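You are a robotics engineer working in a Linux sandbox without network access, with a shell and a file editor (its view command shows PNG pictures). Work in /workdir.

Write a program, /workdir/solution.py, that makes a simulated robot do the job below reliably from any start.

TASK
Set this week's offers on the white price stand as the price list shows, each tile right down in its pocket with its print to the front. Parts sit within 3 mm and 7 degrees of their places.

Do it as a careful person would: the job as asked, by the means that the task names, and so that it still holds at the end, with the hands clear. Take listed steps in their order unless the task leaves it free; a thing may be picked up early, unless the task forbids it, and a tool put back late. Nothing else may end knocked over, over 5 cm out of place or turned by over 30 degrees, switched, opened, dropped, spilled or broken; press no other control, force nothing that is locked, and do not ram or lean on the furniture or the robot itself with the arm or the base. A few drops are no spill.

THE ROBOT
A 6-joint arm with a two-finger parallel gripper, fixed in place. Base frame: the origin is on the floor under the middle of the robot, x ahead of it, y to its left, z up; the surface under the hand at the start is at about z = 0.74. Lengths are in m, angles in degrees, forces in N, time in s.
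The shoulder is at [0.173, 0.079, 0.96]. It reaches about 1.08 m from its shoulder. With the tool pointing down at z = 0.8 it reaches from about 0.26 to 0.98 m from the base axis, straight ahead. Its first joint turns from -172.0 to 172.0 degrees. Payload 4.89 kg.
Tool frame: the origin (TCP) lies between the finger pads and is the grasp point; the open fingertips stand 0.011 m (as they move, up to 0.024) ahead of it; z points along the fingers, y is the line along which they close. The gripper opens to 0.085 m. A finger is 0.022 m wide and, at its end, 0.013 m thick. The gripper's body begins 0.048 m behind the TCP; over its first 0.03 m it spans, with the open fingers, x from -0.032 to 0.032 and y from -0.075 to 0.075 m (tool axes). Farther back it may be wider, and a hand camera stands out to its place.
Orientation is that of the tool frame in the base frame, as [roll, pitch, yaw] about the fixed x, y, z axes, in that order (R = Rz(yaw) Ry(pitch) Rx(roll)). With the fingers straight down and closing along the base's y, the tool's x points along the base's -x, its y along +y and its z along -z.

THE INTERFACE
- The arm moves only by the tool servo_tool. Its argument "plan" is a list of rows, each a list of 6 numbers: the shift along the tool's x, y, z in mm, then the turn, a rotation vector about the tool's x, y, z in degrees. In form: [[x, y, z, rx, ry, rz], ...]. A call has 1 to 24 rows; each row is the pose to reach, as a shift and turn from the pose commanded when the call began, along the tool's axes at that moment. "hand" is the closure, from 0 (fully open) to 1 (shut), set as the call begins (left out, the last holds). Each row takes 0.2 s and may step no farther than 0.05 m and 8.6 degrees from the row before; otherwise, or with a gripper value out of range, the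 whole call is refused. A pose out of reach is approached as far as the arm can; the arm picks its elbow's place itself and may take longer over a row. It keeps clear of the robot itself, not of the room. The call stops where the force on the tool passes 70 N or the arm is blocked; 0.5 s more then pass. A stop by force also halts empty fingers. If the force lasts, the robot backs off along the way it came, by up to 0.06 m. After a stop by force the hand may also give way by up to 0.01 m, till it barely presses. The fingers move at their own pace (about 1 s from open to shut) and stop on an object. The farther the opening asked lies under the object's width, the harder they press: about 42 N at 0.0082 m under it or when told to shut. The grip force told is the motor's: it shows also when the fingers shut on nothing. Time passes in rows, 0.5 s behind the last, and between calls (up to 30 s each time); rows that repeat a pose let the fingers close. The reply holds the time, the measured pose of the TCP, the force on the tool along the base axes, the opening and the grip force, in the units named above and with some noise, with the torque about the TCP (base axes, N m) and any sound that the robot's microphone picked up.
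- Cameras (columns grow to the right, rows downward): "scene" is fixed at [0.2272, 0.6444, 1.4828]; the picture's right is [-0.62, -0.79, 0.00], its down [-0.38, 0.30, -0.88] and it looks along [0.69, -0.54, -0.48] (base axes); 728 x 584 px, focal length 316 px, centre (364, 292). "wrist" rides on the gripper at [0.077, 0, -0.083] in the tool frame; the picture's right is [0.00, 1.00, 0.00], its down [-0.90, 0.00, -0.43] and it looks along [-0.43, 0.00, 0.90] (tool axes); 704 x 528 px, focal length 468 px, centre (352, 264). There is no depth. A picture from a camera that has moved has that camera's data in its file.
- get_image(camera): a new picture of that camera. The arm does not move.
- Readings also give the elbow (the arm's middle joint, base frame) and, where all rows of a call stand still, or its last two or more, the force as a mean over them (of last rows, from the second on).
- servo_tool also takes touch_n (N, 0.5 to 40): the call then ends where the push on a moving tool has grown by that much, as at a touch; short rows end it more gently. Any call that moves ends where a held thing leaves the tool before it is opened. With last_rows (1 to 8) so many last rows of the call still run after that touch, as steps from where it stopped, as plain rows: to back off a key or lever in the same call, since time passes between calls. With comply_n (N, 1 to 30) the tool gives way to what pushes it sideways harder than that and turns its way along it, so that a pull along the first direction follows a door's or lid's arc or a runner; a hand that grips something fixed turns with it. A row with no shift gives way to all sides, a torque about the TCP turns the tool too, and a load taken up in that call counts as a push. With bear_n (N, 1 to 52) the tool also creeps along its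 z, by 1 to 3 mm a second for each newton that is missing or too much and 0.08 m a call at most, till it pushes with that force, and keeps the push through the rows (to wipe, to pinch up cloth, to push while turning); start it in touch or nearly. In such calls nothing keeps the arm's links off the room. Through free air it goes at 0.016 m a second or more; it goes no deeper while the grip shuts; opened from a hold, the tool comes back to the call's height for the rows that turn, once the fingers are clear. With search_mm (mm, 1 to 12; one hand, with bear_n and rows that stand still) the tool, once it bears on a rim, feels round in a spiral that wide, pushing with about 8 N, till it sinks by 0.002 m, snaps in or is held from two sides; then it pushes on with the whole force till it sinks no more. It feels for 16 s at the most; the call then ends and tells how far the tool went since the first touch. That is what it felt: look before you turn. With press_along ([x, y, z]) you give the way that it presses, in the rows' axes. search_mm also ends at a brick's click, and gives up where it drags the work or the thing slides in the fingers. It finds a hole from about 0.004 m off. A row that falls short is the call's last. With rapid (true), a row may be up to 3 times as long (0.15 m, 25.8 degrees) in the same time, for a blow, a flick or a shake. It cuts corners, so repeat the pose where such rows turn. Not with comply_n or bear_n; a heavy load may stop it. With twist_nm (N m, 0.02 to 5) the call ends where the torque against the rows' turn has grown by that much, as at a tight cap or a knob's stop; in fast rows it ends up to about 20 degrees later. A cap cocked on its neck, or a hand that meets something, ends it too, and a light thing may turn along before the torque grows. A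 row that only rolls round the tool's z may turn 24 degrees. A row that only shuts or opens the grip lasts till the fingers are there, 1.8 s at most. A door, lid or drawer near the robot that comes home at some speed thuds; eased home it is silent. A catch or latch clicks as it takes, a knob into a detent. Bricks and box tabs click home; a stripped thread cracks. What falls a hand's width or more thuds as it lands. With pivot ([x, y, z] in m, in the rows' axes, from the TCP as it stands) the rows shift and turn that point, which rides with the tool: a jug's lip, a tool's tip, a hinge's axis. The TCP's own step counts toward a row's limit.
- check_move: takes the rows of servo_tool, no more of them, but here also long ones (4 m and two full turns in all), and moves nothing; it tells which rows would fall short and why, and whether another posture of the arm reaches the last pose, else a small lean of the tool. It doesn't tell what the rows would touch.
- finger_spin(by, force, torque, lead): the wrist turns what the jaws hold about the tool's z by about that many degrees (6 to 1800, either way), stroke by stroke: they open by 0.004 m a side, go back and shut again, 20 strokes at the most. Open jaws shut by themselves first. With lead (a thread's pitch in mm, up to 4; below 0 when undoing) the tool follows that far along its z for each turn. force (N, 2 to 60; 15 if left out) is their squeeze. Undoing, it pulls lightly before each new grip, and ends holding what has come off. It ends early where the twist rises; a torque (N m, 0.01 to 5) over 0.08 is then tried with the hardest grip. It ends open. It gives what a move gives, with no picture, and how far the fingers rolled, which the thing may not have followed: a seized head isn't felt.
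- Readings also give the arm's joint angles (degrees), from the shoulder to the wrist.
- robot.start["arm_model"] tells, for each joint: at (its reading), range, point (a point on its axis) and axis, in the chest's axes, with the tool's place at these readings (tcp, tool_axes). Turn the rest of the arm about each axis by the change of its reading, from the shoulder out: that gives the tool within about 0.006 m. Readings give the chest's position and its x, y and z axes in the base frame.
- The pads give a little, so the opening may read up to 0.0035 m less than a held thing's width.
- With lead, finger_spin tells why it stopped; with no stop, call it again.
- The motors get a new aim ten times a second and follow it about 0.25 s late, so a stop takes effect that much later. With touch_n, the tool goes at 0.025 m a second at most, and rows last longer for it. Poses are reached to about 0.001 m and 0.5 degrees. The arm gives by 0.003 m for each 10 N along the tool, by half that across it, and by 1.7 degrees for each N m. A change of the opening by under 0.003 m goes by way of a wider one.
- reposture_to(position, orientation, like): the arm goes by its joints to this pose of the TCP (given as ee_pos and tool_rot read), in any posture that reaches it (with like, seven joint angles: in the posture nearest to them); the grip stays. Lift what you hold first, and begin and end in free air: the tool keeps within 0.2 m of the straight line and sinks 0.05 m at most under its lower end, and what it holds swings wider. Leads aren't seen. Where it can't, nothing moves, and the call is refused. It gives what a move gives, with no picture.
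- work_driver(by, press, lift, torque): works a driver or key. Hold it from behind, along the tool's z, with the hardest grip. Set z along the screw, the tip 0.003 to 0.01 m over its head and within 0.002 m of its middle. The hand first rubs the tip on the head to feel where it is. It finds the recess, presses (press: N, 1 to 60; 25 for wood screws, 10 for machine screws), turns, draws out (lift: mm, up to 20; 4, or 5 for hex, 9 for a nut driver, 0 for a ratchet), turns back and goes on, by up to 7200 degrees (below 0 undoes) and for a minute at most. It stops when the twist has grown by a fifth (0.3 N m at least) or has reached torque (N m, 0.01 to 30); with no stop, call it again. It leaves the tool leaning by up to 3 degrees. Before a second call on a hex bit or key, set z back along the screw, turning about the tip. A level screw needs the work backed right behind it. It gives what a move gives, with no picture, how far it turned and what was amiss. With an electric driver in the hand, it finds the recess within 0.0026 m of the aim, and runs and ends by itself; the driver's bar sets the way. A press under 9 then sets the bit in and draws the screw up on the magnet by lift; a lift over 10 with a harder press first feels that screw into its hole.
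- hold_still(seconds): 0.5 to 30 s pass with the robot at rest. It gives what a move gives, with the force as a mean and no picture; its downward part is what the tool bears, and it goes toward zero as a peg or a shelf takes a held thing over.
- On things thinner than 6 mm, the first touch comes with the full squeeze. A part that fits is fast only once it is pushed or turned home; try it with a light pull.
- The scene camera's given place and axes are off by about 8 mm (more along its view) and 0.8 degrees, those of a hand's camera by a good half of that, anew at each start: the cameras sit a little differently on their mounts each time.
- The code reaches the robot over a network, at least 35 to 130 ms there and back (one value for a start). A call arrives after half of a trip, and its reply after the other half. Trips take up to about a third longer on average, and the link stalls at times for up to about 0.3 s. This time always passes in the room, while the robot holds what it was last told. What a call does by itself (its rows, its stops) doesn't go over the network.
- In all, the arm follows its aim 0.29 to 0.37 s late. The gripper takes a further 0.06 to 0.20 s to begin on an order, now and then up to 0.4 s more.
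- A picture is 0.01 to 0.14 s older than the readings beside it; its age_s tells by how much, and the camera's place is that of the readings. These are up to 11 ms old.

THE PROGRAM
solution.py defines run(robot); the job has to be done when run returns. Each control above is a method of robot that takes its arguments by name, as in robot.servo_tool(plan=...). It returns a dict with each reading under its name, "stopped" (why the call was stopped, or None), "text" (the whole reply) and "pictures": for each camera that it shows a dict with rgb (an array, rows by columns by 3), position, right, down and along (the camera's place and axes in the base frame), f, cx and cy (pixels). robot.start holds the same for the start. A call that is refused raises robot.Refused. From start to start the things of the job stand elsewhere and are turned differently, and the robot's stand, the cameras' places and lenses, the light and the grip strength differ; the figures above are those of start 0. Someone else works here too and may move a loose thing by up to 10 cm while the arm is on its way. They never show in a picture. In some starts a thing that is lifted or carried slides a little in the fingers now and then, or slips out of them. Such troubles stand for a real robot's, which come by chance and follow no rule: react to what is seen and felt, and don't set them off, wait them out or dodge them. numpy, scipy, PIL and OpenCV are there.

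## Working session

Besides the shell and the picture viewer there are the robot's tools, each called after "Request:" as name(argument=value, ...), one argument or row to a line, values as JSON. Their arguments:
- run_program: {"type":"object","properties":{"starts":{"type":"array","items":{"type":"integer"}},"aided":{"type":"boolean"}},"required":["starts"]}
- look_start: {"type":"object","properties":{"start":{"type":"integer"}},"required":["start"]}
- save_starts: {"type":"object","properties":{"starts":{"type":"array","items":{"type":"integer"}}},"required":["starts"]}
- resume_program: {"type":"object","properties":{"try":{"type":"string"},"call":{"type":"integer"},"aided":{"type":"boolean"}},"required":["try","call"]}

Start 0 reads:
clock: 0.0
ee_pos: [0.4566, -0.336, 1.0521]
tool_rot: [180.0, 0.0, 180.0]
force: [0.6, 0.1, -0.3]
ft_torque: [-0.01, 0.02, 0.01]
gripper_width: 0.0848
grasp_force: 0.1
joint angles: [-55.2, 2.8, 0.0, 100.5, 103.3, 90.0, -55.2]
elbow: [0.0785, -0.0141, 1.3848]
chest position: [0.0001, -0.0001, 0.96]
chest axes: [[1.0, 0.0, 0.0], [0.0, 1.0, 0.0], [0.0, 0.0, 1.0]]
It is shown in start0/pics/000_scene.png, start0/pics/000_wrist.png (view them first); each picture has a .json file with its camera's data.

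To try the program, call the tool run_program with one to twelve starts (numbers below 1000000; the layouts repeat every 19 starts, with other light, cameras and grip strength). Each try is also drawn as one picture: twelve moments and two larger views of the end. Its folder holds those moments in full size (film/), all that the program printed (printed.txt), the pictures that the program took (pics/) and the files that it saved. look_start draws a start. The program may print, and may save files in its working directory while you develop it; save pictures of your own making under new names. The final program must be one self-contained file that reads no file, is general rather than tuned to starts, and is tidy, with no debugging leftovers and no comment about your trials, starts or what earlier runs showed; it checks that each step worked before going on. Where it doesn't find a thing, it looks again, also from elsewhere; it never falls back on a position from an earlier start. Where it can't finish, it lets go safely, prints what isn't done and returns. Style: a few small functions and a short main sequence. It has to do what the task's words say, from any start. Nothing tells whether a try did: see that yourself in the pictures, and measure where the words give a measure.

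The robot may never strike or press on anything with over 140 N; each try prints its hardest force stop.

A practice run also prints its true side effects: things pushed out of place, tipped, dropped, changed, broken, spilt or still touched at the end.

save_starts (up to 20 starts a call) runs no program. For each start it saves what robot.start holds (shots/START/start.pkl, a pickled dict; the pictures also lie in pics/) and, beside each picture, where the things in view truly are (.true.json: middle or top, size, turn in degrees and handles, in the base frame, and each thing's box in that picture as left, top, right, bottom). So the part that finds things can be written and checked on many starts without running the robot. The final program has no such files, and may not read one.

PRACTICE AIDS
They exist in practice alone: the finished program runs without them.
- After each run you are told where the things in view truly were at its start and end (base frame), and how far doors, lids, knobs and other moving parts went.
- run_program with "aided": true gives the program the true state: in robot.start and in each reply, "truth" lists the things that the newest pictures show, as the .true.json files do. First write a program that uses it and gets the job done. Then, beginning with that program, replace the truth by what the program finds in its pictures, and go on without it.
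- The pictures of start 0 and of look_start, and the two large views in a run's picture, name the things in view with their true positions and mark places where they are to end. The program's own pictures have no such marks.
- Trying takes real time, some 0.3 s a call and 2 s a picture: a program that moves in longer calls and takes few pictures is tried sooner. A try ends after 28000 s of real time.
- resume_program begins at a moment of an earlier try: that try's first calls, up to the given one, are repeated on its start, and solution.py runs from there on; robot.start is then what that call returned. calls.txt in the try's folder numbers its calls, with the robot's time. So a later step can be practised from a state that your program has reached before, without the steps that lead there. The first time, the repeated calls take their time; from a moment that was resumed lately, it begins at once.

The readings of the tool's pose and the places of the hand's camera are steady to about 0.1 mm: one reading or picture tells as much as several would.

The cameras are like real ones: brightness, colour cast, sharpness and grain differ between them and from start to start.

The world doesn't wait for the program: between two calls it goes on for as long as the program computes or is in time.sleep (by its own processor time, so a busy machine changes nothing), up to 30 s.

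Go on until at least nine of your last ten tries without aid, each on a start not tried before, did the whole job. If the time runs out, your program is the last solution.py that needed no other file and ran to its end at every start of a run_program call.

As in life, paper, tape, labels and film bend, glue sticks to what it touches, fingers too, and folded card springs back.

```bash
cd /workdir; ls -laR . | head -50; cat start0/pics/*.json
```

```text
.:
total 16
drwxr-xr-x  4 agent agent 4096 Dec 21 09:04 .
drwxr-xr-x 22 root  root  4096 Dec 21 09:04 ..
drwxr-xr-x  2 agent agent 4096 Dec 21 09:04 pics
drwxr-xr-x  3 agent agent 4096 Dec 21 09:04 start0

./pics:
total 8
drwxr-xr-x 2 agent agent 4096 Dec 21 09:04 .
drwxr-xr-x 4 agent agent 4096 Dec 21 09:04 ..

./start0:
total 12
drwxr-xr-x 3 agent agent 4096 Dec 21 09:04 .
drwxr-xr-x 4 agent agent 4096 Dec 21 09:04 ..
drwxr-xr-x 2 agent agent 4096 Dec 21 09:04 pics

./start0/pics:
total 932
drwxr-xr-x 2 agent agent   4096 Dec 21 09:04 .
drwxr-xr-x 3 agent agent   4096 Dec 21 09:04 ..
-rw-r--r-- 1 agent agent    199 Jan  1  1970 000_scene.json
-rw-r--r-- 1 agent agent 531840 Jan  1  1970 000_scene.png
-rw-r--r-- 1 agent agent    195 Jan  1  1970 000_wrist.json
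-rw-r--r-- 1 agent agent 405203 Jan  1  1970 000_wrist.png
{"position": [0.2272, 0.6444, 1.4828], "right": [-0.6178, -0.7863, 0.0], "down": [-0.3791, 0.2979, -0.8761], "along": [0.6889, -0.5413, -0.4822], "f": 316.0, "cx": 364.0, "cy": 292.0, "age_s": 0.025}{"position": [0.3792, -0.3363, 1.1352], "right": [0.001, 1.0, 0.0013], "down": [0.9026, -0.0014, 0.4306], "along": [0.4306, 0.0007, -0.9026], "f": 467.6, "cx": 352.0, "cy": 264.0, "age_s": 0.049}
```

View /workdir/start0/pics/000_scene.png

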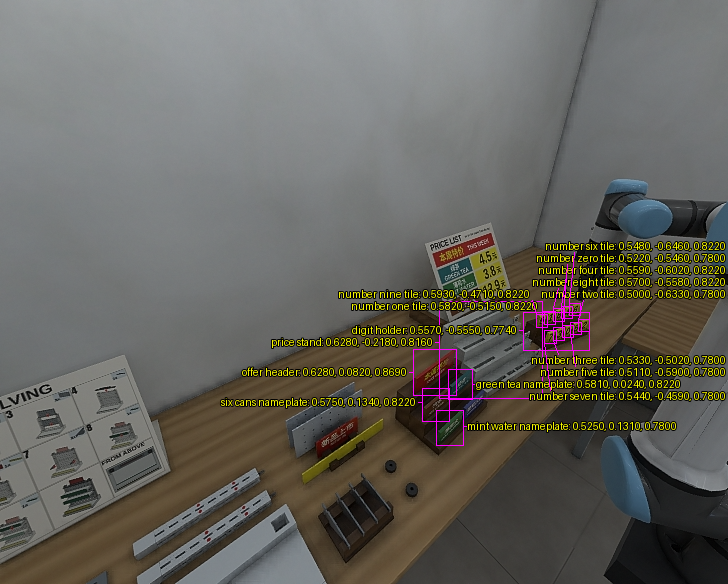

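View /workdir/start0/pics/000_wrist.png

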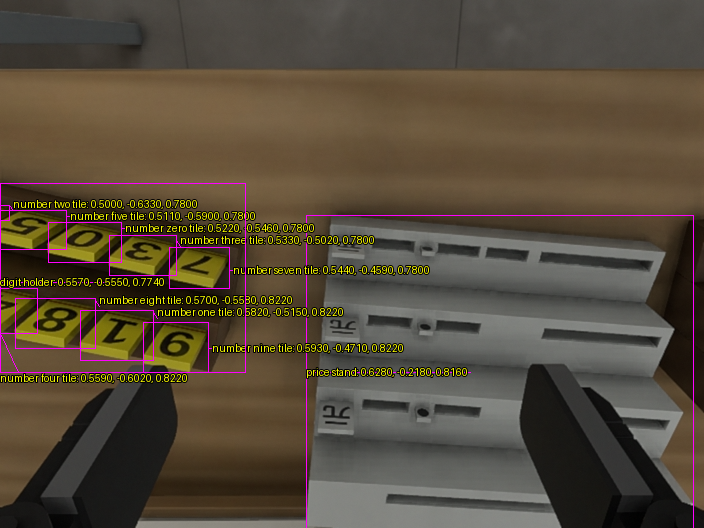

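Request:
save_starts(
  starts=[0,1,2,3,4,5,6,7,8,9,10,11,12,13,14,15,16,17,18],
)

```text
shots/0: start.pkl, pics/000_scene.true.json, pics/000_wrist.true.json
shots/1: start.pkl, pics/000_scene.true.json, pics/000_wrist.true.json
shots/2: start.pkl, pics/000_scene.true.json, pics/000_wrist.true.json
shots/3: start.pkl, pics/000_scene.true.json, pics/000_wrist.true.json
shots/4: start.pkl, pics/000_scene.true.json, pics/000_wrist.true.json
shots/5: start.pkl, pics/000_scene.true.json, pics/000_wrist.true.json
shots/6: start.pkl, pics/000_scene.true.json, pics/000_wrist.true.json
shots/7: start.pkl, pics/000_scene.true.json, pics/000_wrist.true.json
shots/8: start.pkl, pics/000_scene.true.json, pics/000_wrist.true.json
shots/9: start.pkl, pics/000_scene.true.json, pics/000_wrist.true.json
shots/10: start.pkl, pics/000_scene.true.json, pics/000_wrist.true.json
shots/11: start.pkl, pics/000_scene.true.json, pics/000_wrist.true.json
shots/12: start.pkl, pics/000_scene.true.json, pics/000_wrist.true.json
shots/13: start.pkl, pics/000_scene.true.json, pics/000_wrist.true.json
shots/14: start.pkl, pics/000_scene.true.json, pics/000_wrist.true.json
shots/15: start.pkl, pics/000_scene.true.json, pics/000_wrist.true.json
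shots/16: start.pkl, pics/000_scene.true.json, pics/000_wrist.true.json
shots/17: start.pkl, pics/000_scene.true.json, pics/000_wrist.true.json
shots/18: start.pkl, pics/000_scene.true.json, pics/000_wrist.true.json
```

```bash
cd /workdir; ls -R shots | head -30; cat shots/0/pics/*.true.json; nproc; free -g; python3 -c "import cv2,scipy,numpy,PIL;print(cv2.__version__,scipy.__version__,numpy.__version__,PIL.__version__)"; python3 --version; pip list 2>/dev/null; fc-list | head
```

```text
shots:
0
1
10
11
12
13
14
15
16
17
18
2
3
4
5
6
7
8
9

shots/0:
pics
start.pkl

shots/0/pics:
000_scene.json
000_scene.png
000_scene.true.json
000_wrist.json
{"time_s": 0.0, "things": [{"name": "price stand", "centre": [0.628, -0.218, 0.816], "size": [0.287, 0.2, 0.152], "yaw": -95.0, "tilt": 0, "foot_top_z": [0.74, 0.892], "box": [439, 301, 542, 398]}, {"name": "six cans nameplate", "centre": [0.575, 0.134, 0.822], "size": [0.096, 0.008, 0.056], "yaw": -87.0, "tilt": 0, "foot_top_z": [0.794, 0.85], "box": [422, 388, 449, 421]}, {"name": "number one tile", "centre": [0.582, -0.515, 0.822], "size": [0.034, 0.008, 0.056], "yaw": -104.0, "tilt": 0, "foot_top_z": [0.794, 0.85], "box": [544, 311, 555, 324]}, {"name": "number two tile", "centre": [0.5, -0.633, 0.78], "size": [0.034, 0.008, 0.056], "yaw": -104.0, "tilt": 0, "foot_top_z": [0.752, 0.808], "box": [578, 319, 589, 331]}, {"name": "number nine tile", "centre": [0.593, -0.471, 0.822], "size": [0.034, 0.008, 0.056], "yaw": -104.0, "tilt": 0, "foot_top_z": [0.794, 0.85], "box": [536, 314, 547, 327]}, {"name": "mint water nameplate", "centre": [0.525, 0.131, 0.78], "size": [0.096, 0.008, 0.056], "yaw": -87.0, "tilt": 0, "foot_top_z": [0.752, 0.808], "box": [436, 410, 463, 445]}, {"name": "number three tile", "centre": [0.533, -0.502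, 0.78], "size": [0.034, 0.008, 0.056], "yaw": -104.0, "tilt": 0, "foot_top_z": [0.752, 0.808], "box": [553, 327, 564, 340]}, {"name": "number eight tile", "centre": [0.57, -0.558, 0.822], "size": [0.034, 0.008, 0.056], "yaw": -104.0, "tilt": 0, "foot_top_z": [0.794, 0.85], "box": [553, 308, 564, 321]}, {"name": "green tea nameplate", "centre": [0.581, 0.024, 0.822], "size": [0.096, 0.008, 0.056], "yaw": -87.0, "tilt": 0, "foot_top_z": [0.794, 0.85], "box": [448, 369, 472, 399]}, {"name": "number four tile", "centre": [0.559, -0.602, 0.822], "size": [0.034, 0.008, 0.056], "yaw": -104.0, "tilt": 0, "foot_top_z": [0.794, 0.85], "box": [561, 306, 572, 318]}, {"name": "number five tile", "centre": [0.511, -0.59, 0.78], "size": [0.034, 0.008, 0.056], "yaw": -104.0, "tilt": 0, "foot_top_z": [0.752, 0.808], "box": [570, 322, 581, 334]}, {"name": "offer header", "centre": [0.628, 0.082, 0.869], "size": [0.17, 0.008, 0.066], "yaw": -87.0, "tilt": 0, "foot_top_z": [0.836, 0.902], "box": [413, 349, 456, 395]}, {"name": "number seven tile", "centre": [0.544, -0.459, 0.78], "size": [0.034, 0.008, 0.056], "yaw": -104.0, "tilt": 0, "foot_top_z": [0.752, 0.808], "box": [544, 330, 556, 343]}, {"name": "number zero tile", "centre": [0.522, -0.546, 0.78], "size": [0.034, 0.008, 0.056], "yaw": -104.0, "tilt": 0, "foot_top_z": [0.752, 0.808], "box": [562, 325, 573, 337]}, {"name": "digit holder", "centre": [0.557, -0.555, 0.774], "size": [0.232, 0.1, 0.068], "yaw": -104.0, "tilt": 0, "foot_top_z": [0.74, 0.808], "box": [523, 312, 589, 350]}, {"name": "number six tile", "centre": [0.548, -0.646, 0.822], "size": [0.034, 0.008, 0.056], "yaw": -104.0, "tilt": 0, "foot_top_z": [0.794, 0.85], "box": [569, 303, 580, 315]}]}{"time_s": 0.0, "things": [{"name": "price stand", "centre": [0.628, -0.218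, 0.816], "size": [0.287, 0.2, 0.152], "yaw": -95.0, "tilt": 0, "foot_top_z": [0.74, 0.892], "box": [306, 215, 693, 528]}, {"name": "six cans nameplate", "centre": [0.575, 0.134, 0.822], "size": [0.096, 0.008, 0.056], "yaw": -87.0, "tilt": 0, "foot_top_z": [0.794, 0.85]}, {"name": "number one tile", "centre": [0.582, -0.515, 0.822], "size": [0.034, 0.008, 0.056], "yaw": -104.0, "tilt": 0, "foot_top_z": [0.794, 0.85], "box": [80, 310, 153, 360]}, {"name": "number two tile", "centre": [0.5, -0.633, 0.78], "size": [0.034, 0.008, 0.056], "yaw": -104.0, "tilt": 0, "foot_top_z": [0.752, 0.808], "box": [0, 205, 9, 220]}, {"name": "number nine tile", "centre": [0.593, -0.471, 0.822], "size": [0.034, 0.008, 0.056], "yaw": -104.0, "tilt": 0, "foot_top_z": [0.794, 0.85], "box": [143, 322, 208, 372]}, {"name": "mint water nameplate", "centre": [0.525, 0.131, 0.78], "size": [0.096, 0.008, 0.056], "yaw": -87.0, "tilt": 0, "foot_top_z": [0.752, 0.808]}, {"name": "number three tile", "centre": [0.533, -0.502, 0.78], "size": [0.034, 0.008, 0.056], "yaw": -104.0, "tilt": 0, "foot_top_z": [0.752, 0.808], "box": [109, 235, 176, 275]}, {"name": "number eight tile", "centre": [0.57, -0.558, 0.822], "size": [0.034, 0.008, 0.056], "yaw": -104.0, "tilt": 0, "foot_top_z": [0.794, 0.85], "box": [15, 298, 95, 348]}, {"name": "green tea nameplate", "centre": [0.581, 0.024, 0.822], "size": [0.096, 0.008, 0.056], "yaw": -87.0, "tilt": 0, "foot_top_z": [0.794, 0.85]}, {"name": "number four tile", "centre": [0.559, -0.602, 0.822], "size": [0.034, 0.008, 0.056], "yaw": -104.0, "tilt": 0, "foot_top_z": [0.794, 0.85], "box": [0, 288, 37, 333]}, {"name": "number five tile", "centre": [0.511, -0.59, 0.78], "size": [0.034, 0.008, 0.056], "yaw": -104.0, "tilt": 0, "foot_top_z": [0.752, 0.808], "box": [0, 210,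 66, 249]}, {"name": "offer header", "centre": [0.628, 0.082, 0.869], "size": [0.17, 0.008, 0.066], "yaw": -87.0, "tilt": 0, "foot_top_z": [0.836, 0.902]}, {"name": "number seven tile", "centre": [0.544, -0.459, 0.78], "size": [0.034, 0.008, 0.056], "yaw": -104.0, "tilt": 0, "foot_top_z": [0.752, 0.808], "box": [169, 247, 229, 288]}, {"name": "number zero tile", "centre": [0.522, -0.546, 0.78], "size": [0.034, 0.008, 0.056], "yaw": -104.0, "tilt": 0, "foot_top_z": [0.752, 0.808], "box": [48, 222, 121, 262]}, {"name": "digit holder", "centre": [0.557, -0.555, 0.774], "size": [0.232, 0.1, 0.068], "yaw": -104.0, "tilt": 0, "foot_top_z": [0.74, 0.808], "box": [0, 183, 245, 372]}, {"name": "number six tile", "centre": [0.548, -0.646, 0.822], "size": [0.034, 0.008, 0.056], "yaw": -104.0, "tilt": 0, "foot_top_z": [0.794, 0.85]}]}2
               total        used        free      shared  buff/cache   available
Mem:               3           0           3           0           0           3
Swap:              0           0           0
4.12.0 1.16.1 2.3.5 12.3.0
Python 3.13.15bash: fc-list: command not found
```

```bash
cd /workdir; cat > summ.py <<'E'
import json,pickle
for s in range(19):
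    t=json.load(open(f'shots/{s}/pics/000_scene.true.json'))['things']
    t2=json.load(open(f'shots/{s}/pics/000_wrist.true.json'))['things']
    d={x['name']:x for x in t+t2}
    st=pickle.load(open(f'shots/{s}/start.pkl','rb'))
    print('---',s,st['ee_pos'],st['tool_rot'],st['pictures']['scene']['position'],st['pictures']['scene']['f'],st['pictures']['wrist']['f'],st['pictures']['wrist']['rgb'].shape)
    for n in sorted(d):
        x=d[n]
        if 'number' in n and s>2: continue
        print('   ',n,x['centre'],x['size'],x['yaw'])
print({k:v for k,v in st.items() if k!='pictures'})
E
python3 summ.py
python3 -c "
from PIL import Image
for c in ['scene','wrist']:
  for k in range(0,19,6):
    ims=[Image.open(f'shots/{s}/pics/000_{c}.png') for s in range(k,min(19,k+6))]
    M=Image.new('RGB',(730*3,590*2))
    for i,im in enumerate(ims): M.paste(im,(730*(i%3),590*(i//3)))
    M.save(f'pics/m_{c}_{k}.png')
"
```

```text
--- 0 [0.4566, -0.336, 1.0521] [180.0, 0.0, 180.0] [0.2272 0.6444 1.4828] 316.0 467.6 (528, 704, 3)
    digit holder [0.557, -0.555, 0.774] [0.232, 0.1, 0.068] -104.0
    green tea nameplate [0.581, 0.024, 0.822] [0.096, 0.008, 0.056] -87.0
    mint water nameplate [0.525, 0.131, 0.78] [0.096, 0.008, 0.056] -87.0
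    number eight tile [0.57, -0.558, 0.822] [0.034, 0.008, 0.056] -104.0
    number five tile [0.511, -0.59, 0.78] [0.034, 0.008, 0.056] -104.0
    number four tile [0.559, -0.602, 0.822] [0.034, 0.008, 0.056] -104.0
    number nine tile [0.593, -0.471, 0.822] [0.034, 0.008, 0.056] -104.0
    number one tile [0.582, -0.515, 0.822] [0.034, 0.008, 0.056] -104.0
    number seven tile [0.544, -0.459, 0.78] [0.034, 0.008, 0.056] -104.0
    number six tile [0.548, -0.646, 0.822] [0.034, 0.008, 0.056] -104.0
    number three tile [0.533, -0.502, 0.78] [0.034, 0.008, 0.056] -104.0
    number two tile [0.5, -0.633, 0.78] [0.034, 0.008, 0.056] -104.0
    number zero tile [0.522, -0.546, 0.78] [0.034, 0.008, 0.056] -104.0
    offer header [0.628, 0.082, 0.869] [0.17, 0.008, 0.066] -87.0
    price stand [0.628, -0.218, 0.816] [0.287, 0.2, 0.152] -95.0
    six cans nameplate [0.575, 0.134, 0.822] [0.096, 0.008, 0.056] -87.0
--- 1 [0.5048, -0.0532, 1.0356] [180.0, 0.0, -179.9] [0.0593 0.4962 1.3252] 310.9 467.6 (528, 704, 3)
    green tea nameplate [0.696, 0.108, 0.822] [0.096, 0.008, 0.056] -88.0
    jasmine tea nameplate [0.646, 0.107, 0.78] [0.096, 0.008, 0.056] -88.0
    mint water nameplate [0.642, 0.217, 0.78] [0.096, 0.008, 0.056] -88.0
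    name holder [0.705, 0.164, 0.795] [0.228, 0.15, 0.11] -88.0
    number eight tile [0.672, -0.502, 0.822] [0.034, 0.008, 0.056] -88.0
    number five tile [0.624, -0.549, 0.78] [0.034, 0.008, 0.056] -88.0
    number four tile [0.674, -0.547, 0.822] [0.034, 0.008, 0.056] -88.0
    number nine tile [0.67, -0.412, 0.822] [0.034, 0.008, 0.056] -88.0
    number one tile [0.671, -0.457, 0.822] [0.034, 0.008, 0.056] -88.0
    number three tile [0.621, -0.459, 0.78] [0.034, 0.008, 0.056] -88.0
    number two tile [0.625, -0.594, 0.78] [0.034, 0.008, 0.056] -88.0
    offer header [0.744, 0.165, 0.869] [0.17, 0.008, 0.066] -88.0
    price stand [0.621, -0.166, 0.816] [0.287, 0.2, 0.152] -87.0
    six cans nameplate [0.692, 0.218, 0.822] [0.096, 0.008, 0.056] -88.0
--- 2 [0.1421, -0.4383, 1.0748] [180.0, 0.0, -180.0] [ 0.3992 -0.4951  1.4786] 254.8 467.6 (528, 704, 3)
    green tea nameplate [0.661, 0.093, 0.822] [0.096, 0.008, 0.056] -126.0
    mint water nameplate [0.685, 0.211, 0.78] [0.096, 0.008, 0.056] -126.0
    number eight tile [0.69, -0.484, 0.822] [0.034, 0.008, 0.056] -72.0
    number five tile [0.657, -0.543, 0.78] [0.034, 0.008, 0.056] -72.0
    number four tile [0.704, -0.527, 0.822] [0.034, 0.008, 0.056] -72.0
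    number nine tile [0.662, -0.399, 0.822] [0.034, 0.008, 0.056] -72.0
    number one tile [0.676, -0.441, 0.822] [0.034, 0.008, 0.056] -72.0
    number three tile [0.628, -0.457, 0.78] [0.034, 0.008, 0.056] -72.0
    number two tile [0.671, -0.585, 0.78] [0.034, 0.008, 0.056] -72.0
    offer header [0.734, 0.108, 0.869] [0.17, 0.008, 0.066] -126.0
    price stand [0.72, -0.179, 0.816] [0.287, 0.2, 0.152] -94.0
    six cans nameplate [0.725, 0.182, 0.822] [0.096, 0.008, 0.056] -126.0
--- 3 [0.4947, -0.2436, 1.1021] [-179.9, -0.1, -179.9] [ 0.2251 -0.6444  1.3207] 298.7 467.6 (528, 704, 3)
    green tea nameplate [0.577, 0.008, 0.822] [0.096, 0.008, 0.056] -88.0
    jasmine tea nameplate [0.527, 0.006, 0.78] [0.096, 0.008, 0.056] -88.0
    mint water nameplate [0.523, 0.116, 0.78] [0.096, 0.008, 0.056] -88.0
    offer header [0.625, 0.065, 0.869] [0.17, 0.008, 0.066] -88.0
    price stand [0.574, -0.275, 0.816] [0.287, 0.2, 0.152] -93.0
    six cans nameplate [0.573, 0.118, 0.822] [0.096, 0.008, 0.056] -88.0
--- 4 [0.3346, -0.3074, 1.0752] [-179.9, 0.0, -179.9] [ 0.0549 -0.6434  1.3223] 272.0 467.6 (528, 704, 3)
    green tea nameplate [0.536, -0.088, 0.822] [0.096, 0.008, 0.056] -105.0
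    jasmine tea nameplate [0.487, -0.075, 0.78] [0.096, 0.008, 0.056] -105.0
    mint water nameplate [0.516, 0.032, 0.78] [0.096, 0.008, 0.056] -105.0
    offer header [0.598, -0.048, 0.869] [0.17, 0.008, 0.066] -105.0
    price stand [0.488, -0.306, 0.816] [0.287, 0.2, 0.152] 170.0
    six cans nameplate [0.564, 0.019, 0.822] [0.096, 0.008, 0.056] -105.0
--- 5 [0.3133, -0.3003, 1.1119] [-179.9, 0.0, -179.9] [ 0.0571 -0.6441  1.3231] 291.0 467.6 (528, 704, 3)
    green tea nameplate [0.55, 0.079, 0.822] [0.096, 0.008, 0.056] -96.0
    mint water nameplate [0.512, 0.194, 0.78] [0.096, 0.008, 0.056] -96.0
    offer header [0.606, 0.129, 0.869] [0.17, 0.008, 0.066] -96.0
    price stand [0.596, -0.164, 0.816] [0.287, 0.2, 0.152] -93.0
    six cans nameplate [0.561, 0.189, 0.822] [0.096, 0.008, 0.056] -96.0
--- 6 [0.1118, -0.4629, 1.0649] [-180.0, 0.0, 180.0] [ 0.2218 -0.4979  1.4777] 285.5 467.6 (528, 704, 3)
    green tea nameplate [0.441, 0.057, 0.822] [0.096, 0.008, 0.056] -86.0
    mint water nameplate [0.384, 0.164, 0.78] [0.096, 0.008, 0.056] -86.0
    offer header [0.487, 0.115, 0.869] [0.17, 0.008, 0.066] -86.0
    price stand [0.54, -0.176, 0.816] [0.287, 0.2, 0.152] -95.0
    six cans nameplate [0.434, 0.167, 0.822] [0.096, 0.008, 0.056] -86.0
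--- 7 [0.5392, 0.1521, 1.1206] [180.0, 0.0, 180.0] [ 0.2226 -0.4941  1.4797] 319.0 467.6 (528, 704, 3)
    green tea nameplate [0.515, 0.144, 0.822] [0.096, 0.008, 0.056] -93.0
    jasmine tea nameplate [0.465, 0.146, 0.78] [0.096, 0.008, 0.056] -93.0
    mint water nameplate [0.471, 0.256, 0.78] [0.096, 0.008, 0.056] -93.0
    name holder [0.529, 0.198, 0.795] [0.228, 0.15, 0.11] -93.0
    offer header [0.568, 0.196, 0.869] [0.17, 0.008, 0.066] -93.0
    price stand [0.592, -0.113, 0.816] [0.287, 0.2, 0.152] -95.0
    six cans nameplate [0.521, 0.254, 0.822] [0.096, 0.008, 0.056] -93.0
--- 8 [0.1778, -0.5252, 1.0995] [-179.9, 0.0, -179.9] [ 0.2231 -0.6435  1.4803] 327.8 467.6 (528, 704, 3)
    green tea nameplate [0.571, 0.09, 0.822] [0.096, 0.008, 0.056] -80.0
    mint water nameplate [0.502, 0.19, 0.78] [0.096, 0.008, 0.056] -80.0
    offer header [0.61, 0.153, 0.869] [0.17, 0.008, 0.066] -80.0
    price stand [0.584, -0.159, 0.816] [0.287, 0.2, 0.152] -93.0
    six cans nameplate [0.551, 0.199, 0.822] [0.096, 0.008, 0.056] -80.0
--- 9 [0.2022, -0.5967, 1.0913] [180.0, 0.0, -180.0] [ 0.3988 -0.6465  1.4781] 275.3 467.6 (528, 704, 3)
    green tea nameplate [0.503, 0.048, 0.822] [0.096, 0.008, 0.056] -98.0
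    mint water nameplate [0.469, 0.164, 0.78] [0.096, 0.008, 0.056] -98.0
    offer header [0.56, 0.096, 0.869] [0.17, 0.008, 0.066] -98.0
    price stand [0.561, -0.222, 0.816] [0.287, 0.2, 0.152] -96.0
    six cans nameplate [0.518, 0.157, 0.822] [0.096, 0.008, 0.056] -98.0
--- 10 [0.1205, -0.4648, 1.0392] [-180.0, 0.0, 180.0] [ 0.0554 -0.6451  1.3204] 365.2 467.6 (528, 704, 3)
    green tea nameplate [0.676, -0.005, 0.822] [0.096, 0.008, 0.056] -83.0
    mint water nameplate [0.613, 0.098, 0.78] [0.096, 0.008, 0.056] -83.0
    offer header [0.719, 0.056, 0.869] [0.17, 0.008, 0.066] -83.0
    price stand [0.674, -0.272, 0.816] [0.287, 0.2, 0.152] -96.0
    six cans nameplate [0.662, 0.105, 0.822] [0.096, 0.008, 0.056] -83.0
--- 11 [0.0208, -0.4871, 1.1349] [180.0, 0.0, -180.0] [ 0.0532 -0.6467  1.4784] 333.5 467.6 (528, 704, 3)
    green tea nameplate [0.485, -0.08, 0.822] [0.096, 0.008, 0.056] -108.0
    mint water nameplate [0.471, 0.04, 0.78] [0.096, 0.008, 0.056] -108.0
    offer header [0.549, -0.043, 0.869] [0.17, 0.008, 0.066] -108.0
    price stand [0.466, -0.332, 0.816] [0.287, 0.2, 0.152] -90.0
    six cans nameplate [0.518, 0.025, 0.822] [0.096, 0.008, 0.056] -108.0
--- 12 [0.3113, -0.5079, 1.1278] [-180.0, 0.0, -180.0] [ 0.0568 -0.4984  1.3201] 291.7 467.6 (528, 704, 3)
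    digit holder [0.497, -0.583, 0.774] [0.232, 0.1, 0.068] -84.0
    green tea nameplate [0.571, -0.021, 0.822] [0.096, 0.008, 0.056] -68.0
    mint water nameplate [0.483, 0.062, 0.78] [0.096, 0.008, 0.056] -68.0
    offer header [0.597, 0.049, 0.869] [0.17, 0.008, 0.066] -68.0
    price stand [0.526, -0.268, 0.816] [0.287, 0.2, 0.152] -85.0
    six cans nameplate [0.53, 0.081, 0.822] [0.096, 0.008, 0.056] -68.0
--- 13 [0.5266, -0.2381, 1.0617] [-179.9, 0.0, -179.9] [ 0.0586 -0.4972  1.3236] 354.3 467.6 (528, 704, 3)
    digit holder [0.512, -0.539, 0.774] [0.232, 0.1, 0.068] -63.0
    green tea nameplate [0.523, 0.014, 0.822] [0.096, 0.008, 0.056] -84.0
    jasmine tea nameplate [0.473, 0.009, 0.78] [0.096, 0.008, 0.056] -84.0
    mint water nameplate [0.462, 0.118, 0.78] [0.096, 0.008, 0.056] -84.0
    offer header [0.567, 0.073, 0.869] [0.17, 0.008, 0.066] -84.0
    price list [0.847, -0.42, 0.953] [0.42, 0.193, 0.265] -90.0
    price stand [0.562, -0.224, 0.816] [0.287, 0.2, 0.152] -155.0
    six cans nameplate [0.512, 0.123, 0.822] [0.096, 0.008, 0.056] -84.0
--- 14 [0.3103, -0.3533, 1.0454] [-180.0, 0.0, 180.0] [ 0.3983 -0.6456  1.4785] 322.5 467.6 (528, 704, 3)
    digit holder [0.543, -0.496, 0.774] [0.232, 0.1, 0.068] -81.0
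    green tea nameplate [0.567, 0.103, 0.822] [0.096, 0.008, 0.056] -107.0
    mint water nameplate [0.551, 0.223, 0.78] [0.096, 0.008, 0.056] -107.0
    offer header [0.631, 0.141, 0.869] [0.17, 0.008, 0.066] -107.0
    price stand [0.655, -0.169, 0.816] [0.287, 0.2, 0.152] -81.0
    six cans nameplate [0.599, 0.209, 0.822] [0.096, 0.008, 0.056] -107.0
--- 15 [0.5587, -0.0473, 1.0743] [180.0, 0.0, 180.0] [0.2254 0.6414 1.3255] 330.1 467.6 (528, 704, 3)
    green tea nameplate [0.692, 0.025, 0.822] [0.096, 0.008, 0.056] -72.0
    jasmine tea nameplate [0.644, 0.009, 0.78] [0.096, 0.008, 0.056] -72.0
    mint water nameplate [0.61, 0.113, 0.78] [0.096, 0.008, 0.056] -72.0
    name holder [0.685, 0.08, 0.795] [0.228, 0.15, 0.11] -72.0
    offer header [0.722, 0.093, 0.869] [0.17, 0.008, 0.066] -72.0
    price stand [0.636, -0.222, 0.816] [0.287, 0.2, 0.152] -92.0
    six cans nameplate [0.657, 0.129, 0.822] [0.096, 0.008, 0.056] -72.0
--- 16 [0.0524, -0.5037, 1.1002] [-180.0, 0.0, 180.0] [ 0.2203 -0.6458  1.4783] 329.1 467.6 (528, 704, 3)
    green tea nameplate [0.542, -0.003, 0.822] [0.096, 0.008, 0.056] -73.0
    mint water nameplate [0.462, 0.088, 0.78] [0.096, 0.008, 0.056] -73.0
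    offer header [0.574, 0.064, 0.869] [0.17, 0.008, 0.066] -73.0
    price stand [0.603, -0.276, 0.816] [0.287, 0.2, 0.152] -85.0
    six cans nameplate [0.51, 0.102, 0.822] [0.096, 0.008, 0.056] -73.0
--- 17 [0.4011, -0.348, 1.0421] [-180.0, 0.0, -179.9] [0.2237 0.4928 1.3212] 341.5 467.6 (528, 704, 3)
    green tea nameplate [0.633, -0.01, 0.822] [0.096, 0.008, 0.056] -60.0
    jasmine tea nameplate [0.589, -0.035, 0.78] [0.096, 0.008, 0.056] -60.0
    mint water nameplate [0.534, 0.06, 0.78] [0.096, 0.008, 0.056] -60.0
    offer header [0.648, 0.063, 0.869] [0.17, 0.008, 0.066] -60.0
    price stand [0.673, -0.268, 0.816] [0.287, 0.2, 0.152] -89.0
    six cans nameplate [0.577, 0.085, 0.822] [0.096, 0.008, 0.056] -60.0
--- 18 [0.5374, -0.2523, 1.0558] [-179.9, 0.0, -179.9] [ 0.0578 -0.6459  1.3224] 367.0 467.6 (528, 704, 3)
    digit holder [0.654, -0.506, 0.774] [0.232, 0.1, 0.068] -100.0
    green tea nameplate [0.531, 0.092, 0.822] [0.096, 0.008, 0.056] -93.0
    mint water nameplate [0.486, 0.205, 0.78] [0.096, 0.008, 0.056] -93.0
    offer header [0.583, 0.145, 0.869] [0.17, 0.008, 0.066] -93.0
    price list [0.894, -0.384, 0.953] [0.42, 0.193, 0.265] -90.0
    price stand [0.564, -0.167, 0.816] [0.287, 0.2, 0.152] -82.0
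    six cans nameplate [0.536, 0.202, 0.822] [0.096, 0.008, 0.056] -93.0
{'stopped': None, 'text': 'clock: 0.0\nee_pos: [0.5374, -0.2523, 1.0558]\ntool_rot: [-179.9, 0.0, -179.9]\nforce: [0.6, 0.2, -0.8]\nft_torque: [0.02, 0.02, 0.0]\ngripper_width: 0.0853\ngrasp_force: 0.1\njoint angles: [-42.2, 5.5, 0.0, 97.1, 102.6, 90.1, -42.3]\nelbow: [0.098, -0.0202, 1.3823]\nchest position: [0.0, 0.0002, 0.9599]\nchest axes: [[1.0, 0.0004, 0.0], [-0.0004, 1.0, 0.0], [0.0, 0.0, 1.0]]', 'clock': 0.0, 'ee_pos': [0.5374, -0.2523, 1.0558], 'tool_rot': [-179.9, 0.0, -179.9], 'force': [0.6, 0.2, -0.8], 'ft_torque': [0.02, 0.02, 0.0], 'gripper_width': 0.0853, 'grasp_force': 0.1, 'joint angles': [-42.2, 5.5, 0.0, 97.1, 102.6, 90.1, -42.3], 'elbow': [0.098, -0.0202, 1.3823], 'chest position': [0.0, 0.0002, 0.9599], 'chest axes': [[1.0, 0.0004, 0.0], [-0.0004, 1.0, 0.0], [0.0, 0.0, 1.0]], 'arm_model': {'at': [-42.22, 5.48, 0.0, 97.09, 102.59, 90.07, -42.26], 'range': [[-170.0, 170.0], [-95.0, 112.0], [0.0, 0.0], [2.0, 164.0], [-66.0, 273.0], [-170.0, 170.0], [-175.0, 175.0]], 'point': [[0.06, 0.0, 0.0], [0.1527, 0.1022, 0.0], [0.1527, 0.1022, 0.0], [0.0947, -0.0221, 0.4231], [0.3781, -0.2792, 0.3378], [0.4634, -0.1851, 0.3378], [0.5375, -0.2524, 0.2379]], 'axis': [[0.0, 0.0, 1.0], [0.6719, 0.7406, 0.0], [0.0, 0.0, 0.0], [0.6719, 0.7406, 0.0], [-0.6719, -0.7406, 0.0], [-0.7406, 0.6719, -0.0006], [-0.0004, -0.0012, -1.0]], 'slides': [False, False, False, False, False, False, False], 'tcp': [0.5374, -0.2526, 0.0958], 'tool_axes': [[-1.0, -0.0008, 0.0004], [-0.0008, 1.0, -0.0012], [-0.0004, -0.0012, -1.0]]}}
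```

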